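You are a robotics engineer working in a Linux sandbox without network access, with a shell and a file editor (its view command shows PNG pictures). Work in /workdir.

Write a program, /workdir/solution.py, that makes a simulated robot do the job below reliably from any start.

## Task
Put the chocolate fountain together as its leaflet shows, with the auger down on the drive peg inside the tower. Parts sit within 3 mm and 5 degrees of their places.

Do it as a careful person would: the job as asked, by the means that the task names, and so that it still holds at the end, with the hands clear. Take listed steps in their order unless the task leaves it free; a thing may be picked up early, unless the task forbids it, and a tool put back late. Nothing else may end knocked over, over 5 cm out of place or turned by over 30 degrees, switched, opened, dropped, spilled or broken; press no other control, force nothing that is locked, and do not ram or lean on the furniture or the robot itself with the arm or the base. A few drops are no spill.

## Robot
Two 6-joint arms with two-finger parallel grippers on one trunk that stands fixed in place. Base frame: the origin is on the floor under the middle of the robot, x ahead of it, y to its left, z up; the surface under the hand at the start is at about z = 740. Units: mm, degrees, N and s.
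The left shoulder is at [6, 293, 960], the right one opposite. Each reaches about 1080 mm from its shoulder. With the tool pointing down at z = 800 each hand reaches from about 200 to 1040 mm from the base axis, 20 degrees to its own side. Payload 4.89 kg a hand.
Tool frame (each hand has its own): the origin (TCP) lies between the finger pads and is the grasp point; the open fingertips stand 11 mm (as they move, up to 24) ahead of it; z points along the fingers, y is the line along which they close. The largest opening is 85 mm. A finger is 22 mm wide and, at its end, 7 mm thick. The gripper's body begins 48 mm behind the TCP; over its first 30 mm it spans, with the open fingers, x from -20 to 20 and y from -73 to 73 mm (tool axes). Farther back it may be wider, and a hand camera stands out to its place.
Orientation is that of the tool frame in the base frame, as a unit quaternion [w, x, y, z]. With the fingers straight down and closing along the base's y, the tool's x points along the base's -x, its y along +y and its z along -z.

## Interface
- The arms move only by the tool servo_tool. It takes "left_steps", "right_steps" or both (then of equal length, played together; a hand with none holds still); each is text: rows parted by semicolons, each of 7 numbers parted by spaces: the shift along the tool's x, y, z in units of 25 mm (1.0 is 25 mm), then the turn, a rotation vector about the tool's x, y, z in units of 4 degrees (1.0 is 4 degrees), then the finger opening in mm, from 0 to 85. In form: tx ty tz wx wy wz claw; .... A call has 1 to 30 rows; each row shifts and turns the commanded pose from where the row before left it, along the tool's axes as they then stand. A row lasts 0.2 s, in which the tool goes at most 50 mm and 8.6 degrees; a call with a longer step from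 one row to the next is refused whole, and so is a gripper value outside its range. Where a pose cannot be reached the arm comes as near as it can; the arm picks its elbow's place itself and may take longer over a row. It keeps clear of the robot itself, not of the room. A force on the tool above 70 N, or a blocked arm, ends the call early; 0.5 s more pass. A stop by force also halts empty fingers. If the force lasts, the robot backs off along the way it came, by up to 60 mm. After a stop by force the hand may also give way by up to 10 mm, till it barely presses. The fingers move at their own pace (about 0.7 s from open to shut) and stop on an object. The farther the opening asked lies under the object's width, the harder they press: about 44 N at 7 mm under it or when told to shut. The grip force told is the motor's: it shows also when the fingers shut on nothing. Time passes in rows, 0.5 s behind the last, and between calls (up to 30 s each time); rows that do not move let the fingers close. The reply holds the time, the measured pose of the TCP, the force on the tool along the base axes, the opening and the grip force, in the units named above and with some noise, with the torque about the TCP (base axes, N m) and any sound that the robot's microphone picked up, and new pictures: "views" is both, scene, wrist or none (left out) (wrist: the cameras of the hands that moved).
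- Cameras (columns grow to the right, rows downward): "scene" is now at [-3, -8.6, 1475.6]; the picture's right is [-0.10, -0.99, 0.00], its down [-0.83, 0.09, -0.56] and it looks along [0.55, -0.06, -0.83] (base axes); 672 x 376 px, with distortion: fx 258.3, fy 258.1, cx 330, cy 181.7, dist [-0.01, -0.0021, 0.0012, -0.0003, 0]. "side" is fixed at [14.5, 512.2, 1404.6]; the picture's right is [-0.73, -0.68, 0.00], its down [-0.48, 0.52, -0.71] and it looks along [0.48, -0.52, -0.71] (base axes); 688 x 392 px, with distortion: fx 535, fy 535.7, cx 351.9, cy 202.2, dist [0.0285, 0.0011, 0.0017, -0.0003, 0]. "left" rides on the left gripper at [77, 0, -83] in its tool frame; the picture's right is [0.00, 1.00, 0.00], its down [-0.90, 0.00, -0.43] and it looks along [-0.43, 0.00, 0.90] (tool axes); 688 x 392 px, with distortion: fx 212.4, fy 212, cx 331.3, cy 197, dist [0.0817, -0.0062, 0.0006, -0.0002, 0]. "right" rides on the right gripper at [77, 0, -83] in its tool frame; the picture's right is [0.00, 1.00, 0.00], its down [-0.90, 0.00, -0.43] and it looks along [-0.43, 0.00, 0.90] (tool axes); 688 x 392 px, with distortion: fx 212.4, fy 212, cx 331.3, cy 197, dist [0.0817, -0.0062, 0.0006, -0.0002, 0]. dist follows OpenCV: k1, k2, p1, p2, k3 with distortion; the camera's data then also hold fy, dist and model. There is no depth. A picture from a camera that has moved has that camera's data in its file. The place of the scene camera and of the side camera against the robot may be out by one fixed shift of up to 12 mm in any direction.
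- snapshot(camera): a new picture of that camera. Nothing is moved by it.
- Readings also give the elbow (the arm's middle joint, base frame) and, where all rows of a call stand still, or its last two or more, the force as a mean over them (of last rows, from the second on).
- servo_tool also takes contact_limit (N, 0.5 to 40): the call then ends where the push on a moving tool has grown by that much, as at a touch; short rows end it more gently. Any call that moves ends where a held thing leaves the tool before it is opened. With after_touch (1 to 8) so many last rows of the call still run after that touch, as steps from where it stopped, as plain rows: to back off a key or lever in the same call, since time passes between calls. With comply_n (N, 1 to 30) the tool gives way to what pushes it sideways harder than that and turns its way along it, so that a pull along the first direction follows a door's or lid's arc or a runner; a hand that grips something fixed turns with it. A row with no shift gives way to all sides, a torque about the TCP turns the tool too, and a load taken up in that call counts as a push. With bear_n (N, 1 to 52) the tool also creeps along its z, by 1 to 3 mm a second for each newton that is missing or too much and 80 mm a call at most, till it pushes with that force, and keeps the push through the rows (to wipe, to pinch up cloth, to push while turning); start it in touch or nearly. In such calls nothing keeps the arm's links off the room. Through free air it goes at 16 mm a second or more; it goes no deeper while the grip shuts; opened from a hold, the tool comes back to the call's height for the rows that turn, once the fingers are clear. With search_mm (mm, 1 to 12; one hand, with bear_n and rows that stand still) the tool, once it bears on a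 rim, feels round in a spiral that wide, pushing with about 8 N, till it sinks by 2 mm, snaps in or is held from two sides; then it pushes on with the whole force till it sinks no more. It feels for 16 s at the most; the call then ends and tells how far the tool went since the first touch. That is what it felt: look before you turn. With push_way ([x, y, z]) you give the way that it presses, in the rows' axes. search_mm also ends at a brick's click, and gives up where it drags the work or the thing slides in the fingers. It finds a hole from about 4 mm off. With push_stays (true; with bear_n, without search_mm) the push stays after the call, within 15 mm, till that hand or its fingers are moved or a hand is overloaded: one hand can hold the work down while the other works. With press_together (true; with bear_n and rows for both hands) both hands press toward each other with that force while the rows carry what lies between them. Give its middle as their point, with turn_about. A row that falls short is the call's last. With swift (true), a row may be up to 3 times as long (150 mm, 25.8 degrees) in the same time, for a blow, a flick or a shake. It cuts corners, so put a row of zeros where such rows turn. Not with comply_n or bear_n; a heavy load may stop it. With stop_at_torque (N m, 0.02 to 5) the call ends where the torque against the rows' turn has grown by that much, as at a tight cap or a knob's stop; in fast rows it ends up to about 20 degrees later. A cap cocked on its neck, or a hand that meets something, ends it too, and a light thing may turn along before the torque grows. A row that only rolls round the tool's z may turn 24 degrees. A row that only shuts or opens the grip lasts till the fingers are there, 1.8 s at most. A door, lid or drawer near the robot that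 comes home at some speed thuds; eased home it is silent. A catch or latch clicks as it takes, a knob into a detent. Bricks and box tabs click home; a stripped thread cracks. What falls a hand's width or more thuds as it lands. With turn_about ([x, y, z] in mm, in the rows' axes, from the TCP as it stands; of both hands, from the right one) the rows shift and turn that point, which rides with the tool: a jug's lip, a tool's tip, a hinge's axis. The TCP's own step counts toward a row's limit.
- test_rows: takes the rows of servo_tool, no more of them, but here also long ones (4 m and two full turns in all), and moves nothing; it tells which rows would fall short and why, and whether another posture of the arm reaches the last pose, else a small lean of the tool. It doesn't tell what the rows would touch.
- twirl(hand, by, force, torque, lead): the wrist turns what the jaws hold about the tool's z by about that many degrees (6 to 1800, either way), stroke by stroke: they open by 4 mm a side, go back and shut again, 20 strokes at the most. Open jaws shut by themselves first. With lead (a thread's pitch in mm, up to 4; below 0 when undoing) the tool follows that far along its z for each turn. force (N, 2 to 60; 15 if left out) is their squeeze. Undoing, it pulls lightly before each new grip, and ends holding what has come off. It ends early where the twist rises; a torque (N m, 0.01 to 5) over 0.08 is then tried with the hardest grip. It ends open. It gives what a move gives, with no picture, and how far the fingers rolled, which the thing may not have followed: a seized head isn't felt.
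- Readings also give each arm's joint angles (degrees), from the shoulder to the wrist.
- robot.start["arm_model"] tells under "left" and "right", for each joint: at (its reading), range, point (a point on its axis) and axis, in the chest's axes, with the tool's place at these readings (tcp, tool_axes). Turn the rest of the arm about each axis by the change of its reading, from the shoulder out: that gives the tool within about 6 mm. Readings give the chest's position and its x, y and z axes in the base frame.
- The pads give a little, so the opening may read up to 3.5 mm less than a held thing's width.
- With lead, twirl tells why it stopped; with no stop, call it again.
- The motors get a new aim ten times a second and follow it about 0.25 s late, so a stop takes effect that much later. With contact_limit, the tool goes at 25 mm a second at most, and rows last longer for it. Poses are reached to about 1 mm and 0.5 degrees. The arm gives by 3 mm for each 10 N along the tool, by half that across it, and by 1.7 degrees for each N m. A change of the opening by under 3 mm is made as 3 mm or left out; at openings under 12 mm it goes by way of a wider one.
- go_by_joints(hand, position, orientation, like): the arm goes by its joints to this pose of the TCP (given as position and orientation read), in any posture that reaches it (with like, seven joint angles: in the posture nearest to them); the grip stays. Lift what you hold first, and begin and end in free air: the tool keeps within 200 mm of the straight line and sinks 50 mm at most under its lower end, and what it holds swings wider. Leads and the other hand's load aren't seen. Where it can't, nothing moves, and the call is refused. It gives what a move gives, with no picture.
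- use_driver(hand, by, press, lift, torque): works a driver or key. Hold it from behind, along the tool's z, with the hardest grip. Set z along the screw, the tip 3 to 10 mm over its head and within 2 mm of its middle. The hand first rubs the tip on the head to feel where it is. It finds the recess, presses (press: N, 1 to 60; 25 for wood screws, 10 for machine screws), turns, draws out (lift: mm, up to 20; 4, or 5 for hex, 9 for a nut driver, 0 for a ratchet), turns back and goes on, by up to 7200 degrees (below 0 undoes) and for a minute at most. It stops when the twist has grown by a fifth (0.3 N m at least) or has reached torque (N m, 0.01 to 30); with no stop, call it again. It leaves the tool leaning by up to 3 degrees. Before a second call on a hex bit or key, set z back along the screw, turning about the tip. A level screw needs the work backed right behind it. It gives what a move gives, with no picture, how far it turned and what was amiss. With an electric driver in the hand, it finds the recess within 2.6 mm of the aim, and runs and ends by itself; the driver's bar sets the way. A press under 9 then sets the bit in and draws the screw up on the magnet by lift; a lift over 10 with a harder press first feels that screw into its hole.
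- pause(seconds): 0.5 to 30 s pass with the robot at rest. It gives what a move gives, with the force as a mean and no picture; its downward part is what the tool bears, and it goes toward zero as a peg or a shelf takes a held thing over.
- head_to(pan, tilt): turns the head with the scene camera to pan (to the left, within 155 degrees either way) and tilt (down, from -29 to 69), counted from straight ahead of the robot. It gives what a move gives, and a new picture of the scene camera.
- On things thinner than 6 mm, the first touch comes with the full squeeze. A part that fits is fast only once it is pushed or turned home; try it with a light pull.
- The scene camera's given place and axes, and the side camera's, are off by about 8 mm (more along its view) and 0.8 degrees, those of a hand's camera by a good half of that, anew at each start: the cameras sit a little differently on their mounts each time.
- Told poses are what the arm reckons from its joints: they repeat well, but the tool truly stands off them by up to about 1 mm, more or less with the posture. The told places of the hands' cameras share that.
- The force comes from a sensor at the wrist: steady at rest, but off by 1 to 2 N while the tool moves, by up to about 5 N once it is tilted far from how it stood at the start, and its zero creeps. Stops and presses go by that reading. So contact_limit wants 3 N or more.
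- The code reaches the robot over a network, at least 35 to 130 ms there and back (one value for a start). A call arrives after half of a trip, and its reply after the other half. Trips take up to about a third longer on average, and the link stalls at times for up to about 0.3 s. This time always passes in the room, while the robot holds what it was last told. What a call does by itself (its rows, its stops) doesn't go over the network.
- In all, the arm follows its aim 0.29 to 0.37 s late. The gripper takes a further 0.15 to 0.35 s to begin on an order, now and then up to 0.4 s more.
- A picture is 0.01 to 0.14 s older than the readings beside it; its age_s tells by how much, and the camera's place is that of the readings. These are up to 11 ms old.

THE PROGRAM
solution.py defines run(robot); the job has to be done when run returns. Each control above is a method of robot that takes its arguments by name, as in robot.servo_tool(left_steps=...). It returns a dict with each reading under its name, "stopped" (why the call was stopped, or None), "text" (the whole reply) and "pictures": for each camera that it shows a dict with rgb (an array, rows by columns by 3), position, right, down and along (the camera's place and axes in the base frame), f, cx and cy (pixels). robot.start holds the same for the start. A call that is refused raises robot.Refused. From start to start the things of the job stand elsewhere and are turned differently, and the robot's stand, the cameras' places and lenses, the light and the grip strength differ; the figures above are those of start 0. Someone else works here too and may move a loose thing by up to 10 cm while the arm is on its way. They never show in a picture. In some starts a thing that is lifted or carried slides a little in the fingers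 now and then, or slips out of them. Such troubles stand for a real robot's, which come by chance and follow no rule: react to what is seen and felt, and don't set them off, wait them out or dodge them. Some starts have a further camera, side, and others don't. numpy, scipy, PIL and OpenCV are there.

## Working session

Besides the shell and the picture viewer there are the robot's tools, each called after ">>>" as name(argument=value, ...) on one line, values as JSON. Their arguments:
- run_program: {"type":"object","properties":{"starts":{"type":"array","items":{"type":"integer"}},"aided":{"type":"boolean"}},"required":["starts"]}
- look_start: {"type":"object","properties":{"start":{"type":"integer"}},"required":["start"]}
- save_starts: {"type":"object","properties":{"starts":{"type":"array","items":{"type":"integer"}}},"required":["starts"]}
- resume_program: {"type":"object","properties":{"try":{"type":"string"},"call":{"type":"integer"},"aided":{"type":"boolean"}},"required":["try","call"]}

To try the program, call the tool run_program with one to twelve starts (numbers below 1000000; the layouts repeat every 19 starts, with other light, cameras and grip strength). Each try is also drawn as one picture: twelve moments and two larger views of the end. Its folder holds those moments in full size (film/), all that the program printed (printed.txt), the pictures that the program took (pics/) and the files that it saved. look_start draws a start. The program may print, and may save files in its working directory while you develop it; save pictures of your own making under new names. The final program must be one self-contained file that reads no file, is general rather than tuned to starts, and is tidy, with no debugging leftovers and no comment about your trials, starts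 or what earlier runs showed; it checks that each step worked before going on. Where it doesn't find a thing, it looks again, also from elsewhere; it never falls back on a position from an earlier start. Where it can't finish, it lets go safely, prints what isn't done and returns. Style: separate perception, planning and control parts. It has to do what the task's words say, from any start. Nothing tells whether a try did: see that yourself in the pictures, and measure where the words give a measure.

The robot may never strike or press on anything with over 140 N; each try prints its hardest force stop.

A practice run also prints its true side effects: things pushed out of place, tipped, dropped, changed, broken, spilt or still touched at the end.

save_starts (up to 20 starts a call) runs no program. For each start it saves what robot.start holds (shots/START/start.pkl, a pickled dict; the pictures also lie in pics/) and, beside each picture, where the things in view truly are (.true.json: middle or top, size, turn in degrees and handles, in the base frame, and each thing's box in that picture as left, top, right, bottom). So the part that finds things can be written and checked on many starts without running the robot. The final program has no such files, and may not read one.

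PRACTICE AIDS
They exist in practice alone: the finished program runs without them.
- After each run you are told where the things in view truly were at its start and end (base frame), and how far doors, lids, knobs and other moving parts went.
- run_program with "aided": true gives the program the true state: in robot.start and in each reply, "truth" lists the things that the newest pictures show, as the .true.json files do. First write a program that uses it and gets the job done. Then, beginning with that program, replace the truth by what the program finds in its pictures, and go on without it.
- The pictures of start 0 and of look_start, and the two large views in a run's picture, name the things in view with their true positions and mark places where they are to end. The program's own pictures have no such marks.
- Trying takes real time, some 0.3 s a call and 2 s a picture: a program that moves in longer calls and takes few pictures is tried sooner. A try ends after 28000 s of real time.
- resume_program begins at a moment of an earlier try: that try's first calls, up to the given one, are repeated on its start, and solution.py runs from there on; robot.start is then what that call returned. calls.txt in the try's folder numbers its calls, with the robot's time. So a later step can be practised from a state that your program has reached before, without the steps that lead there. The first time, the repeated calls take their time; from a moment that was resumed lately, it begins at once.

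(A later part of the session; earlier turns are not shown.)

```bash
cd /workdir && sed -n 1,420p src/f_job.py
```

```text
# ======================================================================================
# The job
# ======================================================================================

SETBACKS_A_PART = 7
YAWS = np.arange(-165.0, 166.0, 15.0)
LOOK_HEIGHT, CLEAR_HEIGHT, SURVEY_HEIGHT, PARK_HEIGHT = 191.0, 260.0, 320.0, 340.0
SURVEY_PLACES = ((-110, 230), (40, 280), (190, 230), (170, 0), (0, 0))
CALIBRATION_LOOKS = ((290, 0, 25), (225, 70, 25), (225, 0, 0), (225, -70, 25), (235, 0, 42),
                     (215, 0, 25))
SURE_MATCH, FAIR_MATCH = 0.09, 0.055
FIXTURE_DOUBT = 0.03  # taken off a match where something else stood before

# What a hand carries: the part, its placement in the tool's frame and the pose it was taken in.
Load = namedtuple("Load", "hand part placement taken")
# How a fallen part is moved: the grip, the poses that carry it, the pose that sets it down and the
# placement that it then takes.
Shift = namedtuple("Shift", "hand grip way end goal")


class Job:
    """Keeps what is known of the table and takes the steps of the leaflet one by one."""

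    def __init__(self, robot):
        self.robot = robot
        readings = dict(robot.start)
        self.hands = [Hand(robot, side, readings) for side in ("left", "right")]
        self.calibrated = []    # the hands whose cameras have been calibrated
        self.base = None        # the base's foot
        self.front = self.wall = None
        self.clutter = None     # points that fill whatever is not known as a part of the fountain
        self.fixtures = None    # those points as they were when a part was last taken
        self.loose = {}         # the placements of the parts that are still to be fitted
        self.tried = []         # the poses in which fallen parts have been gripped
        self.fitted = []
        self.load = None

    @property
    def table(self):
        return self.base[2]

    @property
    def to_do(self):
        return LEAFLET_ORDER[len(self.fitted):]

    # ---- the room and ways through it

    def known(self, without=None):
        """The placements of the fountain and of the loose parts."""
        fountain = {part: Placement(self.base + part.seat * UP) for part in [BASE] + self.fitted}
        return fountain | {part: at for part, at in self.loose.items() if part is not without}

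    def room(self, hand, without=None):
        other = next(each for each in self.hands if each is not hand)
        _, y, _, radius = hand.body().T
        return Room(self.table, self.front, min(self.wall, (y - radius).min() - 5), self.clutter,
                    self.known(without), other.body())

    def planner(self, hand, opening=None, without=None):
        if self.load and self.load.hand is hand:
            return Planner(hand.arm, self.room(hand, self.load.part), hand.opening,
                           self.load.placement.carry(hull(self.load.part)))
        return Planner(hand.arm, self.room(hand, without), opening or hand.order)

    def hand_near(self, place):
        return min(self.hands, key=lambda hand: apart(hand.arm.root, place))

    def go(self, hand, goal):
        corners = self.planner(hand).route(hand.pose, goal)
        if corners is None:
            raise Setback(f"there is no clear way for the {hand.side} arm")
        hand.follow(corners, CARRY_SPEED if self.load else FREE_SPEED)

    def go_to_first(self, hand, poses, gap=ROOMY):
        """Go to the first of the poses that has room and a way to it; tells whether one had."""
        planner = self.planner(hand)
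        for pose in poses:
            corners = planner.gaps(pose)[0] >= gap and planner.route(hand.pose, pose)
            if corners:
                hand.follow(corners)
                return True
        return False

    def rise(self, hand):
        """Draw the hand back along its fingers, then take it up to above the whole fountain."""
        if hand.pose[2] < self.table + CLEAR_HEIGHT - 10:
            if lean_of(hand.pose) > 5:
                hand.follow([backed(hand.pose, 60)], CARRY_SPEED / 2)
            hand.follow([at_height(hand.pose, self.table + CLEAR_HEIGHT)], CARRY_SPEED)

    def park(self, hand):
        """Take the empty hand up and aside, out of the other's way."""
        self.rise(hand)
        side = np.sign(hand.arm.root[1])
        hand.order = WIDEST
        self.go_to_first(hand, [pose_at([x, self.base[1] + side * out, self.table + PARK_HEIGHT])
                                for out in range(530, 190, -30) for x in (520, 620)], gap=35)

    # ---- looking around

    def find_base(self):
        """Find the base roughly, in the first pictures or else by turning the head."""
        pictures = self.robot.start["pictures"]
        views = [hand.view((pictures[hand.side], hand.opening) if hand.side in pictures else None)
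                 for hand in self.hands]
        views += [View(pictures["scene"])] if "scene" in pictures else []
        grid = Grid((600, 0), 600, 3)
        score, foot = find_standing(views, BASE, grid, NOMINAL_TABLE, slack=9)
        for pan in (0, -30, 30):
            if score < 0.3:
                views.append(View(self.robot.head_to(pan=pan, tilt=50)["pictures"]["scene"]))
                score, foot = find_standing(views, BASE, grid, NOMINAL_TABLE, slack=12)
        self.base = foot
        self.front, self.wall = table_edges(views, foot, self.table)
        self.clutter = cKDTree(Grid(foot, 700, 14).places(self.table + 138))  # until it is mapped

    def sweep(self, hand, shift):
        """Pictures of this arm's half of the table, from over everything on it."""
        side, shots = np.sign(hand.arm.root[1]), []
        for ahead, out in SURVEY_PLACES:
            place = self.base + [ahead + shift, side * (out + shift), SURVEY_HEIGHT]
            inward = unit((np.array([520, side * 120, 0]) - place) * [1, 1, 0])
            if self.go_to_first(hand, [pose_at(place + step * inward) for step in range(0, 200, 20)]):
                shots.append(hand.shoot())
        if not shots:
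            raise Setback(f"the {hand.side} arm cannot look over the table")
        return shots

    def calibrate(self, hand):
        """Learn how this hand's camera sits, and the base's exact place, from views of the base."""
        shots = []
        for distance, yaw, pitch in CALIBRATION_LOOKS:
            if self.go_to_first(hand, [looking_at(self.base + 75 * UP, distance, yaw + extra, pitch)
                                       for extra in (0, 35, -35, 90, -90)]):
                shots.append(hand.shoot())
        if len(shots) < 4:
            raise Setback(f"the {hand.side} arm cannot look at the base")
        views = [hand.view(shot) for shot in shots]
        _, guess = find_standing(views, BASE, Grid(self.base, 250, 2), self.table, slack=3)
        foot, share, mount = calibrate_mount(views, guess)
        if share < 0.85:
            self.base = guess
            raise Setback("the base was not made out")
        hand.mount = mount
        if self.calibrated and apart(foot, self.base) < 4:
            hand.offset = foot - self.base
        else:
            self.base = foot
        self.calibrated.append(hand)
        return shots

    def track_base(self, views, tolerance):
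        """Find the base anew by its bowl's rim; tells whether it has been moved."""
        foot, share = measure_standing(views, BOWL, self.base, (5, 5, 0.1))
        if share < 0.45:
            _, guess = find_standing(views, BOWL, Grid(self.base, 240, 2), self.table)
            foot, share = measure_standing(views, BOWL, guess, (5, 5, 0.1))
            if share < 0.45:
                raise Setback("the base was not made out")
        shifted = apart(foot, self.base) > tolerance
        if shifted:
            self.base[:2] = foot[:2]
        return shifted

    def survey(self, setbacks):
        """Look the table over with both hands and take stock of what is on it."""
        wide, close = [], []
        for hand in self.hands:
            shots = self.sweep(hand, shift=(0, -40, 40)[setbacks % 3])
            if not self.calibrated:
                _, self.base = find_standing([hand.view(shot) for shot in shots], BASE,
                                             Grid((600, 0), 600, 3), self.table, slack=4)
            if hand not in self.calibrated:
                close += [hand.view(shot) for shot in self.calibrate(hand)]
            self.park(hand)
            wide += [hand.view(shot) for shot in shots]
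        self.track_base((wide + close)[-1:], tolerance=4)
        self.front, self.wall = table_edges(wide + close, self.base, self.table)
        things = map_clutter(wide + close, self.base, self.table, self.front, self.wall)
        self.loose = find_parts(wide + close, self.to_do, self.base, self.front, self.wall)
        close.clear()
        part = self.to_do[0]
        if setbacks:  # it may have fallen, and upside down it looks much the same
            self.loose.pop(part, None)
        self.set_clutter(things)
        if part not in self.loose:
            self.loose[part] = self.search(part, wide)
            self.set_clutter(things)

    def set_clutter(self, things):
        surfaces = np.vstack([at.carry(hull(part)) for part, at in self.known().items()])
        self.clutter = cKDTree(things[level_gaps(things, surfaces) > 22])

    def look_down(self, hand, place, yaw):
        """A view from straight over the place, with the hand turned about as given."""
        yaws = sorted(YAWS, key=lambda each: abs(each - yaw))
        if not self.go_to_first(hand, [camera_over(place, place[2] + LOOK_HEIGHT + rise, each)
                                       for rise in (0, 50, 100) for each in yaws]):
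            raise Setback("there is no room to look closely")
        return hand.view()

    def look_round(self, target, nearest, yaws):
        """Views of a place from all round it, each from as near as there is room for."""
        hand, views = self.hand_near(target), []
        for yaw in hand.arm.bearing(target) + np.array(yaws):
            looks = product(range(nearest, 340, 30), (28, 14), (0, -20, 20))
            if self.go_to_first(hand, [looking_at(target, distance, yaw + extra, pitch, above=15)
                                       for distance, pitch, extra in looks]):
                views.append(hand.view())
        self.park(hand)
        return views

    def look_for(self, part, place, yaws=(-135, -45, 45, 135)):
        """The best match for the part, in any pose, near this place."""
        all_over = apart(place, self.base) < 20  # all over the fountain
        views = [EdgeView(view, self.known(without=part))
                 for view in self.look_round(place, 250 if all_over else 170, yaws)]
        if len(views) < 2:
            return Match(0.0, Placement(place))
        rests = rests_on_fountain(part, self.base, self.fitted, place, np.inf if all_over else 55)
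        if not all_over:
            rests = chain(rests, rests_on_table(part, Grid(place, 42, 5).places(self.table)))
        score, placement = find_anyhow(views, part, rests, blur=3)[0]
        return Match(score - FIXTURE_DOUBT * self.among_fixtures(placement.middle(part)[None], 8)[0],
                     placement)

    def among_fixtures(self, places, margin):
        if self.fixtures is None:
            return np.zeros(len(places), bool)
        return level_gaps(places, self.fixtures) < margin

    def leads(self, part, views, places):
        """The fountain and the likeliest of these places on the table, the best lead first."""
        leads = [(SURE_MATCH, self.base + 80 * UP)]
        if len(places):
            views = [EdgeView(view, self.known()) for view in views]
            for score, placement in find_anyhow(views, part, rests_on_table(part, places), blur=2):
                if all(apart(placement.middle(part), place) > 45 for _, place in leads):
                    leads.append((score, placement.middle(part)))
        return [place for _, place in sorted(leads[:4], key=lambda lead: -lead[0])]

    def search(self, part, views):
        """Find the part however it lies, looking first where something is new on the table."""
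        places = Grid(self.base, 560, 7).places(self.table)
        places = places[level_gaps(places, self.clutter.data) < 9]
        old = self.among_fixtures(places, 15)
        for group in [places[~old]] + [places[old]] * bool(old.any()):
            best = Match(FAIR_MATCH, None)
            for place in self.leads(part, views, group):
                best = max(best, self.look_for(part, place), key=lambda match: match.score)
                if best.score > SURE_MATCH:
                    return best.placement
            if best.placement:  # a weak match counts once a look from other sides bears it out
                middle = best.placement.middle(part)
                score, placement = self.look_for(part, middle, yaws=(-160, -90, 0, 90))
                if score > FAIR_MATCH and np.linalg.norm(placement.middle(part) - middle) < 8:
                    return placement
        raise Setback(f"the {part.name} was not found")

    # ---- taking a standing part

    @staticmethod
    def choose(options, least=3.0):
        """Of (planner, poses, result) options, the result of the one with the most merit, if any."""
        best, best_merit = None, -np.inf
        for planner, poses, result in options:
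            gap, merit = planner.merit(poses)
            if gap >= least and merit > best_merit:
                best, best_merit = result, merit
        return best

    def plan_take(self, part):
        """The hand and the yaw to take the part from above, if it stands on the table with room."""
        placement, high, options = self.loose[part], self.base + PARK_HEIGHT * UP, []
        if placement.tilt > 12 or placement.foot[2] > self.table + 15:
            return None
        foot = np.append(placement.middle(part)[:2], self.table)
        self.loose[part] = Placement(foot)
        for hand in self.hands:
            if hand.arm.solve(pose_at(high, hand.arm.bearing(high))[None])[0][0] > 0:
                planner = self.planner(hand, part.take_opening, without=part)
                options += [(planner, between(pose_at(foot + part.grip_height * UP, yaw),
                                              pose_at(foot + LOOK_HEIGHT * UP, yaw), 20), (hand, yaw))
                            for yaw in YAWS]
        return self.choose(options)

    def take(self, part, hand, yaw):
        """Grip a standing part from above."""
        foot = self.loose[part].foot
        hand.order = part.take_opening
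        view = self.look_down(hand, foot, yaw)
        if part is not AUGER:
            _, foot = find_standing([view], part, Grid(foot, part.radius + 25, 1.5), foot[2])
        foot = self.recognise(view, part, foot, first_look=True)
        self.go(hand, pose_at(foot + LOOK_HEIGHT * UP, yaw))
        self.approach(hand, pose_at(foot + (part.height + 55) * UP, yaw), part)
        foot = self.recognise(hand.view(), part, foot)
        self.approach(hand, pose_at(foot + part.grip_height * UP, yaw), part)
        self.clasp(hand, part, part.grip_width)
        foot, axes = self.load.placement
        self.load = self.load._replace(placement=Placement(foot * [1, 0, 1], axes))  # it is centred
        self.draw_out(self.planner(hand).way_out(hand.pose))

    def recognise(self, view, part, guess, first_look=False):
        """The exact foot of a part that stands near the guess."""
        foot, share = measure_standing([view], part, guess)
        if share < 0.65 or (apart(foot, guess) > 4 and not first_look):
            raise Setback(f"the {part.name} is not where it was seen")
        if not first_look or foot[2] < guess[2] + 5:
            foot[2] = guess[2]
        self.loose[part] = Placement(foot)
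        return foot

    @staticmethod
    def approach(hand, goal, part):
        if hand.feel(goal):
            raise Setback(f"the fingers met something beside the {part.name}")
        hand.settle(goal)

    def clasp(self, hand, part, width):
        if not hand.clasp(width):
            raise Setback(f"the {part.name} is not well in the fingers")
        self.load = Load(hand, part, in_hand(hand.pose, self.loose[part]), hand.pose)
        self.fixtures = self.clutter.data

    def draw_out(self, goal):
        if self.load.hand.feel(goal, force=14):
            raise Setback(f"the {self.load.part.name} is caught on something")

    def let_go(self, play=22):
        hand, self.load = self.load.hand, None
        hand.grip(hand.opening + play)

    # ---- standing a fallen part up

    def grip_options(self, part, placement, tilts):
        """The grips that have room and can set the part down at one of the tilts, the best first.

        Each comes as (hand, grip, landings).
        """
        rooms, found = [self.room(hand, without=part) for hand in self.hands], []
        for grip in grips_on(part, placement):
            ends = next(filter(None, (landings(part, placement, grip, tilt) for tilt in tilts)), None)
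            if ends is None:
                continue
            repeats = sum(np.linalg.norm(grip.pose - pose) < 30 for pose in self.tried)
            lean = lean_of(holding(in_hand(grip.pose, placement), ends[0]))
            cost = grip.cost + (ends[0].tilt + lean) / 10 + 15 * repeats
            for hand, room in zip(self.hands, rooms):
                gap, merit = Planner(hand.arm, room, grip.width + SIDE_PLAY).merit(way_in(grip.pose))
                if gap >= 1.5:
                    found.append((merit - cost, (hand, grip, ends)))
        return [option for _, option in sorted(found, key=lambda item: -item[0])]

    def plan_shifts(self, part, tilts):
        """Ways to move the part to a roomy spot and set it down there at one of the tilts."""
        placement = self.loose[part]
        for hand, grip, ends in self.grip_options(part, placement, tilts)[:30]:
            room, held = self.room(hand, without=part), in_hand(grip.pose, placement)
            planner = Planner(hand.arm, room, grip.width + SIDE_PLAY, held.carry(hull(part)))
            if self.planner(hand, grip.width + SIDE_PLAY).route(hand.pose, way_in(grip.pose)[0]) is None:
                continue
            out = planner.way_out(grip.pose)
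            goals = (Placement(spot + foot, axes)
                     for spot, (foot, axes) in product(room.free_spots(placement.middle(part)), ends))
            roomy = (goal for goal in goals if planner.gaps(way_in(holding(held, goal))).min() >= 8)
            for goal in islice(roomy, 12):
                way = planner.carry_way(out, holding(held, goal), held.middle(part))
                if way is not None:
                    yield Shift(hand, grip, way, holding(held, goal), goal)

    def shift(self, part, plan):
        hand, grip = plan.hand, plan.grip
        self.tried.append(grip.pose)
        hand.order = grip.width + SIDE_PLAY
        self.go(hand, way_in(grip.pose)[0])
        self.approach(hand, grip.pose, part)
        self.clasp(hand, part, grip.width)
        self.draw_out(plan.way[0])
        hand.play(np.vstack([hand.pose, plan.way[1:]]))
        if not hand.feel(moved(plan.end, -15 * UP), force=3, step=3):
            raise Setback(f"the {part.name} did not come down on the table")
        self.let_go(SIDE_PLAY)
        self.loose[part] = plan.goal
        self.park(hand)

    def stand_up(self, part):
        """Put the part on its foot in a roomy spot, first laying it down there if need be."""
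        for _ in range(3):
            plan = next(self.plan_shifts(part, part.righting), None)
            if plan:
                self.shift(part, plan)
                self.loose[part] = Placement(np.append(plan.goal.foot[:2], self.table))
                return
            plan = next((plan for plan in islice(self.plan_shifts(part, [part.lying]), 12)
                         if self.grip_options(part, plan.goal, part.righting)), None)
            if not plan:
                break
            self.shift(part, plan)
            score, placement = self.look_for(part, plan.goal.middle(part))
            if score < FAIR_MATCH:
                raise Setback(f"the {part.name} is not where it was laid")
            self.loose[part] = placement
        raise Setback(f"there is no room to stand the {part.name} up")

    # ---- fitting it

    def bring_over(self):
        """Carry the part to just over the fountain. Returns the pose in which it is seated."""
        hand, part, (held, _), _ = self.load

        def held_at(height, yaw):
            return pose_at(self.base + height * UP - axes_of(pose_at(self.base, yaw)) @ held, yaw)

        hover = top_of(self.fitted) + 32
        planner = self.planner(hand)
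        swings = (0, 35, 70) if part is AUGER else (0,)
        yaw = self.choose([(planner, [held_at(height, yaw + extra) for extra in swings
```

```bash
cd /workdir && sed -n 420,540p src/f_job.py; cat dev/wrap.py dev/rec.sh dev/ev.sh dev/d.sh dev/ed.py dev/load.py dev/ends.py dev/drop.py
```

```text
        yaw = self.choose([(planner, [held_at(height, yaw + extra) for extra in swings
                                      for height in (part.seat + 15, hover)], yaw)
                           for yaw in YAWS], least=0.0)
        if yaw is None:
            raise Setback("there is no room to reach the fountain")
        for _ in range(4):
            self.go(hand, held_at(hover, yaw))
            view = hand.view()
            view.hide(part, self.base + hover * UP)
            if not self.track_base([view], tolerance=2):
                hand.settle(held_at(hover, yaw))
                return held_at(part.seat, yaw)
        raise Setback("the base does not stay in one place")

    def lower(self, seat):
        """Lower the held part onto its seat, feeling its way where it catches."""
        hand, part = self.load.hand, self.load.part
        floor = self.table + TOWER.seat + TOWER.height - 44 if TOWER in self.fitted else -np.inf
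        bottom = max(seat[2] - 3, floor)
        caught = max(bottom, seat[2]) + 8  # from lower than this the part is left to slide home
        hand.feel(at_height(seat, bottom))
        for degrees in (66, -66, 66):
            home = hand.twist(degrees) if part is AUGER else hand.pose[2] < caught
            if home:
                break
            hand.stand_still(3, bear_n=8, search_mm=4)
            hand.feel(at_height(hand.pose, bottom))
        if hand.pose[2] > seat[2] + 30:
            raise Setback(f"the {part.name} does not go on")

    def feel_seated(self, hand, part):
        """Whether the part's top is at its height on the fountain, by touch from over it."""
        on_top = pose_at(self.base + (part.seat + part.height + finger_reach(part.top_opening)) * UP,
                         hand.pose[3])
        hand.follow([at_height(hand.pose, max(hand.pose[2], on_top[2] + 35))], CARRY_SPEED)
        hand.grip(part.top_opening)
        hand.settle(at_height(on_top, hand.pose[2]))
        if not hand.feel(moved(on_top, 16 * UP), force=4):
            hand.feel(moved(on_top, -7 * UP), force=4, step=2)
        excess = hand.pose[2] - on_top[2]
        hand.grip(part.top_opening + 10)
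        self.park(hand)
        return abs(excess) < 4

    def check_seated(self, part):
        """Go over the fountain and feel whether the part is on its seat."""
        hand, over = self.hand_near(self.base), self.base + (part.seat + part.height + 75) * UP
        if not self.go_to_first(hand, [pose_at(over, yaw) for yaw in sorted(YAWS, key=abs)]):
            raise Setback("there is no room to reach the fountain")
        return self.feel_seated(hand, part)

    def fit(self, part, setbacks):
        if part not in self.loose:
            raise Setback(f"the {part.name} was not seen standing")
        seat = self.base + part.seat * UP
        if not (np.linalg.norm(self.loose[part].foot - seat) < 8 and self.check_seated(part)):
            if not self.plan_take(part):
                self.stand_up(part)
            if setbacks and self.fitted and not self.check_seated(self.fitted[-1]):
                raise Setback(f"the {self.fitted.pop().name} is no longer on its seat")
            way = self.plan_take(part)
            if not way:
                raise Setback(f"there is no room to take the {part.name}")
            self.take(part, *way)
            self.lower(self.bring_over())
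            self.let_go()
            self.loose[part] = Placement(self.base + part.seat * UP)
            if not self.feel_seated(way[0], part):
                raise Setback(f"the {part.name} is not on its seat")
        del self.loose[part]
        self.fitted.append(part)

    # ---- the whole

    def put_down(self):
        """Put the held part back where it was taken, or failing that down where it is."""
        hand = self.load.hand
        with suppress(Setback):
            self.go(hand, moved(self.load.taken, 30 * UP))
        if hand.holding:
            hand.feel(at_height(hand.pose, self.table + 20), force=4)
            self.let_go(SIDE_PLAY)

    def withdraw(self):
        """Put down what is still held, and take both hands up and aside."""
        if self.load and self.load.hand.holding:
            with suppress(Setback):
                self.put_down()
        self.load = None
        for hand in sorted(self.hands, key=lambda hand: hand.pose[2]):
            with suppress(Setback):
                self.park(hand)

    def run(self):
        self.find_base()
        setbacks = Counter()
        while self.to_do and setbacks[self.to_do[0]] < SETBACKS_A_PART:
            self.withdraw()
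            try:
                self.survey(setbacks[self.to_do[0]])
                for part in self.to_do:
                    self.fit(part, setbacks[part])
            except Setback as setback:
                print(f"Setback: {setback}.")
                setbacks.update(self.to_do[:1])
        self.withdraw()
        if self.to_do:
            print("Not done, still to be fitted:", ", ".join(part.name for part in self.to_do))
        else:
            print("The fountain is put together.")


def run(robot):
    Job(robot).run()

# ---- development logging (never part of the final program)
import pickle as _pk, time as _time, traceback as _tb
_f=open('dbg.txt','w'); _log=[]; _lf=open('log.pkl','wb')
np.set_printoptions(suppress=True,linewidth=250,precision=2)
def dbg(*a): _f.write(' '.join(str(x) for x in a)+'\n'); _f.flush()
_print=print
def print(*a): _print(*a); dbg('PRINT',*a)
def said(r): return [l for l in r['text'].split('\n') if l and not l.startswith(('t:','left_','right_','chest','head','left joints','right joints'))]
class _Spy:
    def __init__(s,r): s.r=r; s.start=r.start; s.Refused=r.Refused; s.n=0; s.state=dict(r.start); s.keep(r.start,'start')
    def keep(s,rep,tag):
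        for c,p in (rep.get('pictures') or {}).items():
            e=dict(tag=tag,cam=c,state={k:v for k,v in s.state.items() if k not in('pictures','arm_model')}); _log.append(e); _pk.dump(dict(e,pic=p),_lf); _lf.flush()
    def __getattr__(s,name):
        def call(**kw):
            rep=getattr(s.r,name)(**kw); s.n+=1
            if name=='test_rows': dbg(s.n,name,rep.get('text')); return rep
            s.state.update(rep); fr=_tb.extract_stack()[:-1]; tag='/'.join(x.name for x in fr[-5:] if x.name not in('play','stand_still','run','call','<module>','_run','<listcomp>'))
            s.keep(rep,'%d %s'%(s.n,tag))
            if name=='snapshot': dbg('    pic #%d'%(len(_log)-1))
            h='left' if 'left_steps' in kw or kw.get('camera')=='left' else 'right'
            o={k:v for k,v in kw.items() if not k.endswith('_steps')}
            if name!='snapshot' and not tag.endswith('shoot'): dbg(s.n,'t',rep.get('t'),tag,h[0],o or '',rep.get(h+'_position'),'w',rep.get(h+'_grip_width'),'F',rep.get(h+'_wrist_force'),rep.get(h+'_wrist_torque') if o and 'camera' not in o else '',('#%d'%(len(_log)-1)) if rep.get('pictures') else '',(rep.get('stopped') or '')[:60],said(rep) if o and 'camera' not in o and 'contact_limit' not in o else '')
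            return rep
        return call
def _show(x):
    if isinstance(x,(tuple,list)): return '('+','.join(_show(y) for y in x[:6])+')'
    if isinstance(x,Part): return x.name
    if isinstance(x,(float,np.floating)): return '%.2f'%x
    if isinstance(x,np.ndarray): return str(x) if x.size<8 else 'arr'
    if isinstance(x,(int,bool,str)) or x is None: return str(x)
    return '.'
def _trace(name):
    g=globals(); f=g.get(name)
    if f is None: return
    def w(*a,**k):
        r=f(*a,**k); dbg('   ',name,_show([x for x in a if isinstance(x,(Part,np.ndarray))][:2]),'->',_show(r)); return r
    g[name]=w
for _n in('measure_standing','calibrate_mount','table_edges','find_standing','find_base'): _trace(_n)
def _dump(s):
    _pk.dump(dict(base=s.base,front=s.front,wall=s.wall,clutter=np.array(s.clutter.data),fixtures=s.fixtures,loose={p.name:tuple(q) for p,q in s.loose.items()},fitted=[p.name for p in s.fitted],readings={k:v for k,v in s.hands[0].readings.items() if k!='pictures'},mounts=[(h.mount,h.offset) for h in s.hands]),open('state%d.pkl'%len(_log),'wb'))
def _true(s,part):
    for l in _log[::-1][:3]:
        for t in l['state'].get('truth',[]):
            if part.name.split()[0] in t['name']: return np.array(t['centre']),t['tilt']
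def _method(name):
    f=getattr(Job,name)
    def w(s,*a,**k):
        t0=_time.process_time()
        if name in('search','stand_up'): _dump(s)
        if name=='shift': p=a[1]; dbg('SHIFT',a[0].name,p.hand.side,'grip',p.grip.pose,'w',p.grip.width,'out',p.way[0][:3]-p.grip.pose[:3],'top',p.way[:,2].max().round(),'end',p.end,'tilt %.0f -> %.0f'%(s.loose[a[0]].tilt,p.goal.tilt))
        r=f(s,*a,**k)
        if name=='survey':
            dbg('STATE',s.base,s.front,s.wall,{p.name:(q.middle(p),round(q.tilt)) for p,q in s.loose.items()}); _dump(s)
        elif name=='look_for': dbg('LOOK',a[0].name,a[1],'again' if k else '','-> %.3f'%r[0],r[1] and (r[1].middle(a[0]),round(r[1].tilt)),'true',_true(s,a[0]),'cpu %.0f'%(_time.process_time()-t0))
        elif name=='grip_options': dbg('OPTIONS',a[0].name,a[2],len(r),'cpu %.0f'%(_time.process_time()-t0))
        elif name=='feel_seated': dbg('RESULT',name,a[1].name,r)
        return r
    setattr(Job,name,w)
for _n in('survey','feel_seated','search','look_for','shift','grip_options','stand_up'): _method(_n)
_run=run
def run(robot):
    import resource
    try: _run(_Spy(robot)); dbg('RSS',resource.getrusage(resource.RUSAGE_SELF).ru_maxrss//1024)
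    except Exception: dbg(_tb.format_exc()); raise
#!/bin/sh
for r in /workdir/runs/$1_*; do echo == $(basename $r); grep 'SHIFT\|LOOK\|PRINT\|DROP\|False\|RSS\|RECOV\|Error' $r/dbg.txt | sed 's/array//g; s/  */ /g; s/\.[0-9][0-9]\([] ]\)/\1/g; s/PRINT //; s/ cpu.*//; s/[()]//g; s/\[ /[/g' | cut -c1-150; done
#!/bin/sh
# events of a run: what led to each setback
grep -v 'pic #\|measure_st\|find_st\|table_edges\|STATE\|sweep/\|calibrate' /workdir/runs/$1/dbg.txt | sed 's/fit\///; s/go_to_first/gtf/; s/{.contact_limit.: /{cl /; s/stopped in row/@/' | awk -v n=${2:-2} '/PRINT Setback/{ if ($0!=last) {for(i=n;i>0;i--) print b[(NR-i)%20]; print}; last=$0 } {b[NR%20]=$0; if ($0 ~ /clasp/) last=""}' | cut -c1-${3:-170}
#!/bin/sh
grep -v 'sweep/\|calibrate/\|pic #\|park/\|table_edges' /workdir/runs/$1/dbg.txt | sed 's/fit\///; s/go_to_first/gtf/; s/{.contact_limit.: /{cl /' | cut -c1-${2:-175}
KEYS={'A':'src/a_head.py','B':'src/b_see.py','M':'src/c_match.py','C':'src/d_plan.py','D':'src/e_ctrl.py','E':'src/f_job.py','W':'dev/wrap.py'}
def _p(path):
    path=KEYS.get(path,path); return path if path.startswith('/') else '/workdir/'+path
def sub(path,old,new):
    path=_p(path); s=open(path).read()
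    assert s.count(old)==1,(path,old,s.count(old))
    open(path,'w').write(s.replace(old,new))
def cut(path,first,last,new):
    """replace from `first` up to (not including) `last`"""
    path=_p(path); s=open(path).read()
    assert s.count(first)==1,(first,s.count(first))
    i=s.index(first); j=s.index(last,i+1) if last else len(s)
    open(path,'w').write(s[:i]+new+s[j:])
import glob,pickle,sys,time,os
sys.path.insert(0,'/workdir/dev')
exec(''.join(open(f).read() for f in sorted(glob.glob('/workdir/src/[a-y]_*.py'))))
from mont import mont
np.set_printoptions(suppress=True,linewidth=200,precision=2)
NAMES={'base':'chocolate fountain base','auger':'white auger','tower':'fountain tower','large tier':'large fountain tier','small tier':'small fountain tier','crown':'fountain crown'}
def mkview(l,mount=np.zeros(6),offset=np.zeros(3)):
    c=l['cam']
    if c in('left','right'): return View(l['pic'],min(85,l['state'][c+'_grip_width']),mount,offset)
    return View(l['pic'])
def truth(l):
    return {k:t for t in l['state'].get('truth',[]) for k,n in NAMES.items() if n==t['name']}
def loadlog(d):
    f=open(d+'/log.pkl','rb'); out=[]
    while f.peek(1):
        e=pickle.load(f); out+=e if isinstance(e,list) else [e]
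    return out
PARTS={p.name:p for p in LEAFLET_ORDER}
def mkjob(run,start,k=0):
    st=pickle.load(open(sorted(glob.glob('/workdir/runs/%s/state*'%run),key=lambda f:int(f.split('state')[-1][:-4]))[k],'rb'))
    class R: pass
    r=R(); r.start=pickle.load(open('/workdir/shots/%d/start.pkl'%(start%19),'rb')); r.start.update(st['readings'])
    j=Job(r); j.base=st['base']; j.front=st['front']; j.wall=st['wall']; j.clutter=cKDTree(st['clutter']); j.fixtures=st.get('fixtures')
    j.loose={PARTS[n]:Placement(*q) for n,q in st['loose'].items()}; j.fitted=[PARTS[n] for n in st['fitted']]
    for h,(m,o) in zip(j.hands,st['mounts']): h.mount=m; h.offset=o
    return j
import sys
exec(open('/workdir/dev/load.py').read())
ims=[]
for d in sorted(glob.glob('/workdir/runs/%s*'%sys.argv[1])):
    txt=open(d+'/dbg.txt').read()
    if 'DROP' not in txt and len(sys.argv)<3: continue
    name=[l for l in txt.split('\n') if l.startswith('DROP')][-1][5:].split(' d=')[0] if 'DROP' in txt else 'auger'
    log=loadlog(d); c=[(l,truth(l)[name]) for l in log[-12:] if l['cam'] in('left','right') and name in truth(l)]
    if not c: continue
    t=c[-1][1]; P=np.array(t['centre'])
    def q(l):
        v=mkview(l); px=v.project(P); return np.linalg.norm(P-v.place)+2*abs(px[1]-150)+0.5*abs(px[0]-340)
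    l=min([x[0] for x in c],key=q); p=l['pic']; v=mkview(l); px=v.project(P).astype(int)
    im=cv2.copyMakeBorder(np.array(p['rgb']),200,200,200,200,0)[px[1]+200-90:px[1]+200+90,px[0]+200-110:px[0]+200+110]
    im=cv2.resize(im,None,fx=1.45,fy=1.45,interpolation=cv2.INTER_CUBIC)[...,::-1].copy()
    cv2.putText(im,'%s %s tilt %s'%(d.split('start')[-1],name,t['tilt']),(2,14),0,0.5,(0,255,255),1); ims.append(im)
mont(ims,'/tmp/v.png',4)

# ---- experiment: drop one kind of part on purpose near the fountain, then let the job recover
import os as _os, random as _rd
_rd.seed(_os.urandom(8))
_victim=_rd.choice(VICTIMS)
_bo=Job.bring_over
_drops=[0]
class _End(Exception): pass
def _bring(s):
    hand,part,(held,_),_=s.load
    if part.name!=_victim or _drops[0]>=DROPS: return _bo(s)
    _drops[0]+=1
    hover=top_of(s.fitted)+32
    z=s.table+max(hover,CRUISE)+held[2]
    p=at_height(hand.pose,z); hand.follow([p],CARRY_SPEED)
    way=(s.base-p[:3])*[1,1,0]; L=np.linalg.norm(way); way/=L
    d=_rd.uniform(0,94+part.radius)
    n=max(int((L-d)/22),3)
    poses=np.array([moved(p,way*min(L,(L-d)*k/n)) for k in range(n+3)])
    axes=axes_of(p); sh=np.diff(poses[:,:3],axis=0)@axes/25
    rows=['%.4f %.4f %.4f 0 0 0 %d'%(*v,0 if k<n-2 else min(85,part.grip_width+25)) for k,v in enumerate(sh)]
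    hand.readings.update(s.robot.servo_tool(**{hand.side+'_steps':'; '.join(rows)}))
    hand.holding=0.0; hand.order=min(85,part.grip_width+25)
    s.robot.pause(seconds=3)
    r=s.robot.snapshot(camera='scene')
    dbg('DROP',part.name,'d=%.0f'%d,[((np.array(t['centre'])-s.base).round(),t['tilt']) for t in r.get('truth',[]) if part.name.split()[0] in t['name']])
    raise Setback('dropped on purpose')
Job.bring_over=_bring
_fit=Job.fit
def _jfit(s,part,setbacks):
    if _victim in [p.name for p in s.fitted]: raise _End()
    _fit(s,part,setbacks)
Job.fit=_jfit
_jr=Job.run
def _jrun(s):
    try: _jr(s)
    except _End: dbg('RECOVERED')
Job.run=_jrun
```

```bash
cd /workdir && cat src/b_see.py
```

```text
# ======================================================================================
# Perception
# ======================================================================================


class Grid:
    """A square of level cells; arrays over it are indexed [y, x]."""

    def __init__(self, middle, reach, cell):
        self.cell = cell
        self.size = 2 * int(reach / cell) + 1
        self.corner = np.asarray(middle[:2], float) - cell * (self.size // 2)
        steps = cell * np.arange(self.size)
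        self.x, self.y = np.float32(np.meshgrid(self.corner[0] + steps, self.corner[1] + steps))

    def places(self, z):
        return np.column_stack([self.x.ravel(), self.y.ravel(), np.full(self.x.size, z)])

    def distance(self, place):
        return np.hypot(self.x - place[0], self.y - place[1])

    def peaks(self, scores, count, spacing=30):
        """The highest scores that lie apart, each with its place."""
        scores, found = scores.copy(), []
        for _ in range(count):
            at = np.unravel_index(scores.argmax(), scores.shape)
            place = np.array([self.x[at], self.y[at]], float)
            found.append((float(scores[at]), place))
            scores[self.distance(place) < spacing] = -1
        return found


class View:
    """A picture freed of distortion, with its camera's pose and the layers that show things.

    "gray" is the brightness and "pale" the weakest colour. "tint" is zero on the wooden table, lit
    or shaded, and positive on white and grey things. "thing" runs from 0 on wood to 1 on whatever
    has another colour. "wood" marks what is surely bare table, "seen" what is to be used at all.
    """

    def __init__(self, picture, opening=None, mount=np.zeros(6), offset=np.zeros(3)):
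        left, _, right = np.linalg.svd(np.column_stack(
            [picture["right"], picture["down"], picture["along"]]))
        self.told_axes, self.told_place = left @ right, np.array(picture["position"]) - offset
        self.set_mount(mount)
        self.lens = np.array([[picture["f"], 0, picture["cx"]],
                              [0, picture.get("fy", picture["f"]), picture["cy"]], [0, 0, 1.0]])
        rgb = np.asarray(picture["rgb"], np.float32)
        maps = cv2.initUndistortRectifyMap(self.lens, np.array(picture.get("dist", [0.0] * 5)),
                                           None, self.lens, rgb.shape[1::-1], cv2.CV_32FC1)
        seen = np.zeros(rgb.shape[:2], np.float32)
        seen[3:-3, 3:-3] = 1
        seen = cv2.remap(seen, *maps, cv2.INTER_NEAREST)
        if opening is not None:  # a hand's camera: leave out the fingers
            tip = CAMERA_AXES.T @ ([11, 0, finger_reach(opening)] - CAMERA_PLACE)
            seen[int(self.lens[1, 2] + self.lens[1, 1] * tip[1] / tip[2]) - 10:] = 0
        rgb = cv2.remap(rgb, *maps, cv2.INTER_CUBIC, borderMode=cv2.BORDER_REPLICATE)
        self.layers = self._split(np.maximum(rgb, 0), seen)

    @staticmethod
    def _split(rgb, seen):
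        soft = cv2.GaussianBlur(rgb, (0, 0), 0.8) + 2
        warmth = np.log(soft[..., 0] / soft[..., 2])
        lit = (seen > 0) & (soft[..., 0] > 35)
        counts, bounds = np.histogram(warmth[lit], 100, (0.1, 1.1))
        counts = ndimage.gaussian_filter1d(counts.astype(float), 3)
        modes = (counts == ndimage.maximum_filter1d(counts, 9)) & (counts >= 0.15 * counts.max())
        wood = float(bounds[np.flatnonzero(modes)[-1]])
        on_wood = lit & (np.abs(warmth - wood) < 0.06)
        level = float(np.median(soft[..., 1][on_wood])) if on_wood.any() else 128.0
        thing = np.clip(np.maximum(wood - warmth - 0.06, warmth - wood - 0.2) / 0.16, 0, 1)
        return {"seen": seen, "gray": rgb.mean(2) / level, "pale": rgb.min(2) / level,
                "tint": (rgb[..., 2] - rgb[..., 0] * float(np.exp(-wood))) * 2 / level,
                "thing": thing,
                "wood": seen * (cv2.dilate(thing, np.ones((5, 5))) < 0.5)}

    def set_mount(self, mount):
        """Correct how a hand camera sits on its hand: a shift and a turn along its own axes."""
        self.axes = self.told_axes @ Rotation.from_rotvec(np.radians(mount[3:])).as_matrix()
        self.place = self.told_place + self.told_axes @ mount[:3]

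    def hide(self, part, foot):
        """Leave out of account what this part covers in the picture."""
        rim = heading(np.arange(0, 360, 10.0))
        points = np.concatenate([foot + (max(radius, FLIGHT_RADIUS) + 3) * rim + z * UP
                                 for radius, z in part.profile])
        points = points[(points - self.place) @ self.axes[:, 2] > 20]
        if len(points) > 2:
            hull = cv2.convexHull(np.clip(self.project(points), -9999, 9999).astype(np.int32))
            cv2.fillConvexPoly(self.layers["seen"], hull, 0)

    def project(self, points):
        rays = (points - self.place) @ self.axes @ self.lens.T
        return rays[..., :2] / np.maximum(rays[..., 2:], 1e-3)

    def sample(self, layer, pixels):
        flat = np.clip(pixels.reshape(-1, pixels.shape[-2], 2), -9, 9999).astype(np.float32)
        values = cv2.remap(self.layers[layer], flat, None, cv2.INTER_LINEAR)
        return values.reshape(pixels.shape[:-1])

    def plan(self, layer, grid, z):
        """A layer as it falls on the level plane at height z."""
        to_picture = self.lens @ self.axes.T
        u, v, depth = (np.float32(row[0]) * grid.x + np.float32(row[1]) * grid.y + np.float32(rest)
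                       for row, rest in zip(to_picture, to_picture @ (z * UP - self.place)))
        ahead = depth > 30
        depth = np.maximum(depth, 30)
        return cv2.remap(self.layers[layer], u / depth, v / depth, cv2.INTER_LINEAR) * ahead

    def worth(self, grid, z):
        """How much this view has to say about each cell: near and steep sight counts most."""
        drop = max(self.place[2] - z, 1.0)
        reach = np.hypot(grid.distance(self.place), drop)
        return np.minimum(1.6 * self.lens[0, 0] / reach, 1) ** 2 * (drop / reach) ** 2


def ring_kernels(radius):
    """Correlation kernels for the x and y gradients along a circle (radius in cells)."""
    steps = np.arange(-int(radius) - 2, int(radius) + 3)
    x, y = np.meshgrid(steps, steps)
    reach = np.maximum(np.hypot(x, y), 1e-6)
    line = np.maximum(1 - np.abs(reach - radius), 0)
    line /= line.sum()
    return line, line * x / reach, line * y / reach


def ring_scores(view, part, grid, foot):
    """For each cell: how well the part's rings show if it stands there, and how much is in view."""
    total = shown = full = 0
    for ring in part.rings + part.outline:
        z = foot + ring.height
        seen = cv2.erode((view.plan("seen", grid, z) > 0.99).astype(np.float32), np.ones((5, 5)))
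        image = cv2.GaussianBlur(view.plan(ring.layer, grid, z), (0, 0), 1.0)
        gx, gy = cv2.Sobel(image, -1, 1, 0) / 8, cv2.Sobel(image, -1, 0, 1) / 8
        scale = seen / np.sqrt(gx * gx + gy * gy + 0.02 ** 2)
        line, kx, ky = ring_kernels(ring.radius / grid.cell)
        weight = 0.5 if ring.side else 1.0
        total = total + weight * ring.rise * (cv2.filter2D(gx * scale, -1, kx)
                                              + cv2.filter2D(gy * scale, -1, ky))
        shown = shown + weight * cv2.filter2D(seen, -1, line)
        full += weight
    return total / full, shown / full


def standing_auger_scores(view, grid, foot):
    """For each cell: how well a white column that stands there shows against its flanks."""
    away = unit(np.stack([grid.x - view.place[0], grid.y - view.place[1]], -1))
    rows, columns = np.indices(grid.x.shape, np.float32)
    across_x, across_y = (-away[..., 1] / grid.cell), (away[..., 0] / grid.cell)
    total, shown, cores = 0, 0, []
    heights = np.arange(12, 125, 16)
    for height in heights:
        image = view.plan("thing", grid, foot + height)
        seen = view.plan("seen", grid, foot + height)
        flanks = [cv2.remap(image, (columns + side * across_x).astype(np.float32),
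                            (rows + side * across_y).astype(np.float32), cv2.INTER_LINEAR)
                  for side in (-25, 25)]
        core = cv2.GaussianBlur(image, (0, 0), 4 / grid.cell)
        total = total + seen * (core - 0.35 * (flanks[0] + flanks[1]) - 0.3 * np.maximum(*flanks))
        shown = shown + seen
        cores.append(np.where(seen > 0.99, image, 1))
    gaps = 1 - np.mean(cores, 0)
    return total / len(heights) - gaps, shown / len(heights)


def standing_scores(views, part, grid, foot, slack=0.0):
    """The views' joint score for the part standing in each cell; slack allows for camera error."""
    total = weight = 0
    for view in views:
        if part is AUGER:
            scores, shown = standing_auger_scores(view, grid, foot)
        else:
            scores, shown = ring_scores(view, part, grid, foot)
        if slack:
            scores = ndimage.maximum_filter(scores, 2 * int(slack / grid.cell) + 1)
        worth = view.worth(grid, foot + part.height / 2)
        total, weight = total + worth * scores, weight + worth * shown
    return total / (weight + 0.15)


def find_standing(views, part, grid, z, slack=0.0, allowed=True):
    """The best match for the part standing with its foot at height z: its score and its foot."""
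    score, place = grid.peaks(standing_scores(views, part, grid, z, slack) * allowed, 1)[0]
    return score, np.append(place, z)


# A curve that may show as an edge: its points, with the direction along it and outward from it.
Curve = namedtuple("Curve", "points along outward layer rise")


def ring_curves(part, foot, camera):
    """The arcs of the part's rings, counted from its foot, that show from this camera place."""
    outward = heading(np.arange(0, 360, 5.0))
    curves = []
    for ring in part.rings:
        facing = outward @ (camera - foot) - ring.radius
        keep = {None: facing < np.inf, "near": facing > 3, "far": facing < 0}[ring.side]
        out = outward[keep]
        curves.append(Curve(ring.radius * out + ring.height * UP, np.cross(UP, out), out,
                            ring.layer, ring.rise))
    return curves


def flight_curve(phase, foot, camera):
    """What shows of the rim of a standing auger's flight, which begins at the angle `phase`."""
    turns = np.arange(0.01, FLIGHT_TURNS, 1 / 60)
    outward = heading(phase + 360 * turns)
    keep = (outward @ (camera - foot) > FLIGHT_RADIUS + 5) | (turns > FLIGHT_TURNS - 1)
    out, heights = outward[keep], FLIGHT_START + FLIGHT_PITCH * turns[keep]
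    along = unit(np.cross(UP, out) * 2 * np.pi * FLIGHT_RADIUS + FLIGHT_PITCH * UP)
    return Curve(FLIGHT_RADIUS * out + heights[:, None] * UP, along, out, "pale", -1)


def find_edges(view, curve, foot, span):
    """Look across the curve, `span` pixels either way, for its edge in the picture.

    Returns the curve's points that found one, those edges' pixels, the directions across them
    and how many points were in view.
    """
    pixels = view.project(foot + curve.points)
    inside = view.sample("seen", pixels[None])[0] > 0.99 if len(pixels) else np.zeros(0, bool)
    points, pixels = curve.points[inside], pixels[inside]
    if not len(points):
        return points, pixels, pixels, 0
    along = unit(view.project(foot + points + curve.along[inside]) - pixels)
    across = along[:, ::-1] * [1, -1]
    outward = view.project(foot + points + curve.outward[inside]) - pixels
    across *= np.sign((across * outward).sum(1))[:, None]
    steps = np.arange(-span - 0.75, span + 0.76, 0.25)
    lines = pixels[:, None] + across[:, None] * steps[:, None]
    profile = np.mean([view.sample(curve.layer, lines + k * along[:, None])
                       for k in (-1.5, -0.5, 0.5, 1.5)], 0)
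    slope = curve.rise * ndimage.gaussian_filter1d(profile, 2.5, 1, order=1, mode="nearest") * 4
    best = slope[:, 1:-1].argmax(1) + 1
    before, peak, after = (slope[np.arange(len(best)), best + k] for k in (-1, 0, 1))
    offset = steps[best] + 0.125 * (before - after) / np.minimum(before - 2 * peak + after, -1e-9)
    good = (peak > 0.02) & (peak >= before) & (peak >= after)
    return points[good], (pixels + across * offset[:, None])[good], across[good], len(points)


def fit_curves(views, curves_for, foot, spread, spans=(5, 3, 2), mount=None):
    """Shift a part (and, if one is given, the camera mount) till its curves lie on their edges.

    `spread` is how far the foot may be expected to be off along x, y and z. Returns the foot, the
    share of the points in view that lie on an edge, and the mount.
    """
    first = np.concatenate([foot, [] if mount is None else mount])
    spread = np.concatenate([spread, [] if mount is None else [5, 5, 5, 0.7, 0.7, 0.7]])
    guess, share = first, 0.0
    for span in spans:
        found = [(view, *find_edges(view, curve, guess[:3], span))
                 for view in views for curve in curves_for(guess[:3], view.place)]

        def misses(values):
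            if mount is not None:
                for view in views:
                    view.set_mount(values[3:])
            gaps = [((view.project(values[:3] + points) - pixels) * across).sum(1)
                    for view, points, pixels, across, _ in found]
            return np.concatenate(gaps + [0.5 * (values - first) / spread])

        guess = least_squares(misses, guess, loss="cauchy", f_scale=0.2 * span).x
        hits = (np.abs(misses(guess)[:-len(guess)]) < 1.0).sum()
        share = hits / max(sum(item[-1] for item in found), 40)
    return guess[:3], share, guess[3:]


def measure_standing(views, part, foot, spread=(5, 5, 3)):
    """The part's exact foot near a guess, and how much of its edges was found (0 to 1)."""
    if part is not AUGER:
        return fit_curves(views, lambda at, camera: ring_curves(part, at, camera), foot, spread)[:2]
    fits = [fit_curves(views, lambda at, camera: [flight_curve(phase, at, camera)], foot,
                       (5, 5, 8), spans=(8, 4, 2))[:2] for phase in range(0, 360, 15)]
    return max(fits, key=lambda fit: fit[1])


def calibrate_mount(views, foot):
    """Fit a hand camera's mount and the base's foot together, from several views of the base."""
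    return fit_curves(views, lambda at, camera: ring_curves(BASE, at, camera), foot, (10, 10, 3),
                      spans=(10, 6, 4, 3, 2), mount=np.zeros(6))


def overlay(views, grid, z):
    """The views' mean "thing" layer on the plane at height z, and where any of them shows it."""
    weights = [view.plan("seen", grid, z) * view.worth(grid, z) for view in views]
    image = sum(w * view.plan("thing", grid, z) for w, view in zip(weights, views))
    known = sum(weights) > 0.02
    return np.float32(known * image / np.maximum(sum(weights), 1e-3)), np.float32(known)


def table_edges(views, around, table):
    """The x of the table's front edge, and the y of its right end, where the wall stands."""
    grid = Grid(around, 900, 5)
    image, known = overlay(views, grid, table)
    pieces, _ = ndimage.label(ndimage.binary_opening((known > 0) & (image < 0.4), np.ones((5, 5))))
    top = pieces == np.bincount(pieces[grid.distance(around) < 300], minlength=2)[1:].argmax() + 1
    fronts = np.where(top, grid.x, np.inf).min(1)[np.abs(grid.y[:, 0] - around[1]) < 400]
    front = float(np.median(fronts))
    ends = np.where(top, grid.y, around[1]).min(0)[np.abs(grid.x[0] - front - 200) < 150]
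    return front, float(np.median(ends)) if len(ends) else around[1]


def map_clutter(views, around, table, front, wall):
    """Points, 10 mm apart, that fill whatever stands on the table.

    A point is free where some view sees bare wood behind it.
    """
    grid, points = Grid(around, 640, 10), []
    taken = (grid.x > front + 25) & (grid.y > wall + 25)
    for z in table + np.arange(0, TALLEST, 10):
        for view in views:
            taken &= view.plan("wood", grid, z) < 0.99
        points.append(grid.places(z + 5)[taken.ravel()])
    return np.vstack(points)


def find_parts(views, parts, base, front, wall):
    """The placements of those parts that show standing on the table, the plainest first."""
    grid, found = Grid(base, 520, 2), {}
    for part in sorted(parts, key=lambda part: (part is AUGER, part is CROWN, -part.radius)):
        allowed = (grid.x > front) & (grid.y > wall + 10) & (grid.distance(base) > 76 + part.radius / 2)
        for other, placement in found.items():
            allowed &= grid.distance(placement.foot) > other.radius + part.radius / 2
        score, foot = find_standing(views, part, grid, base[2], allowed=allowed)
        if score > 0.52:
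            found[part] = Placement(foot)
    return found
```

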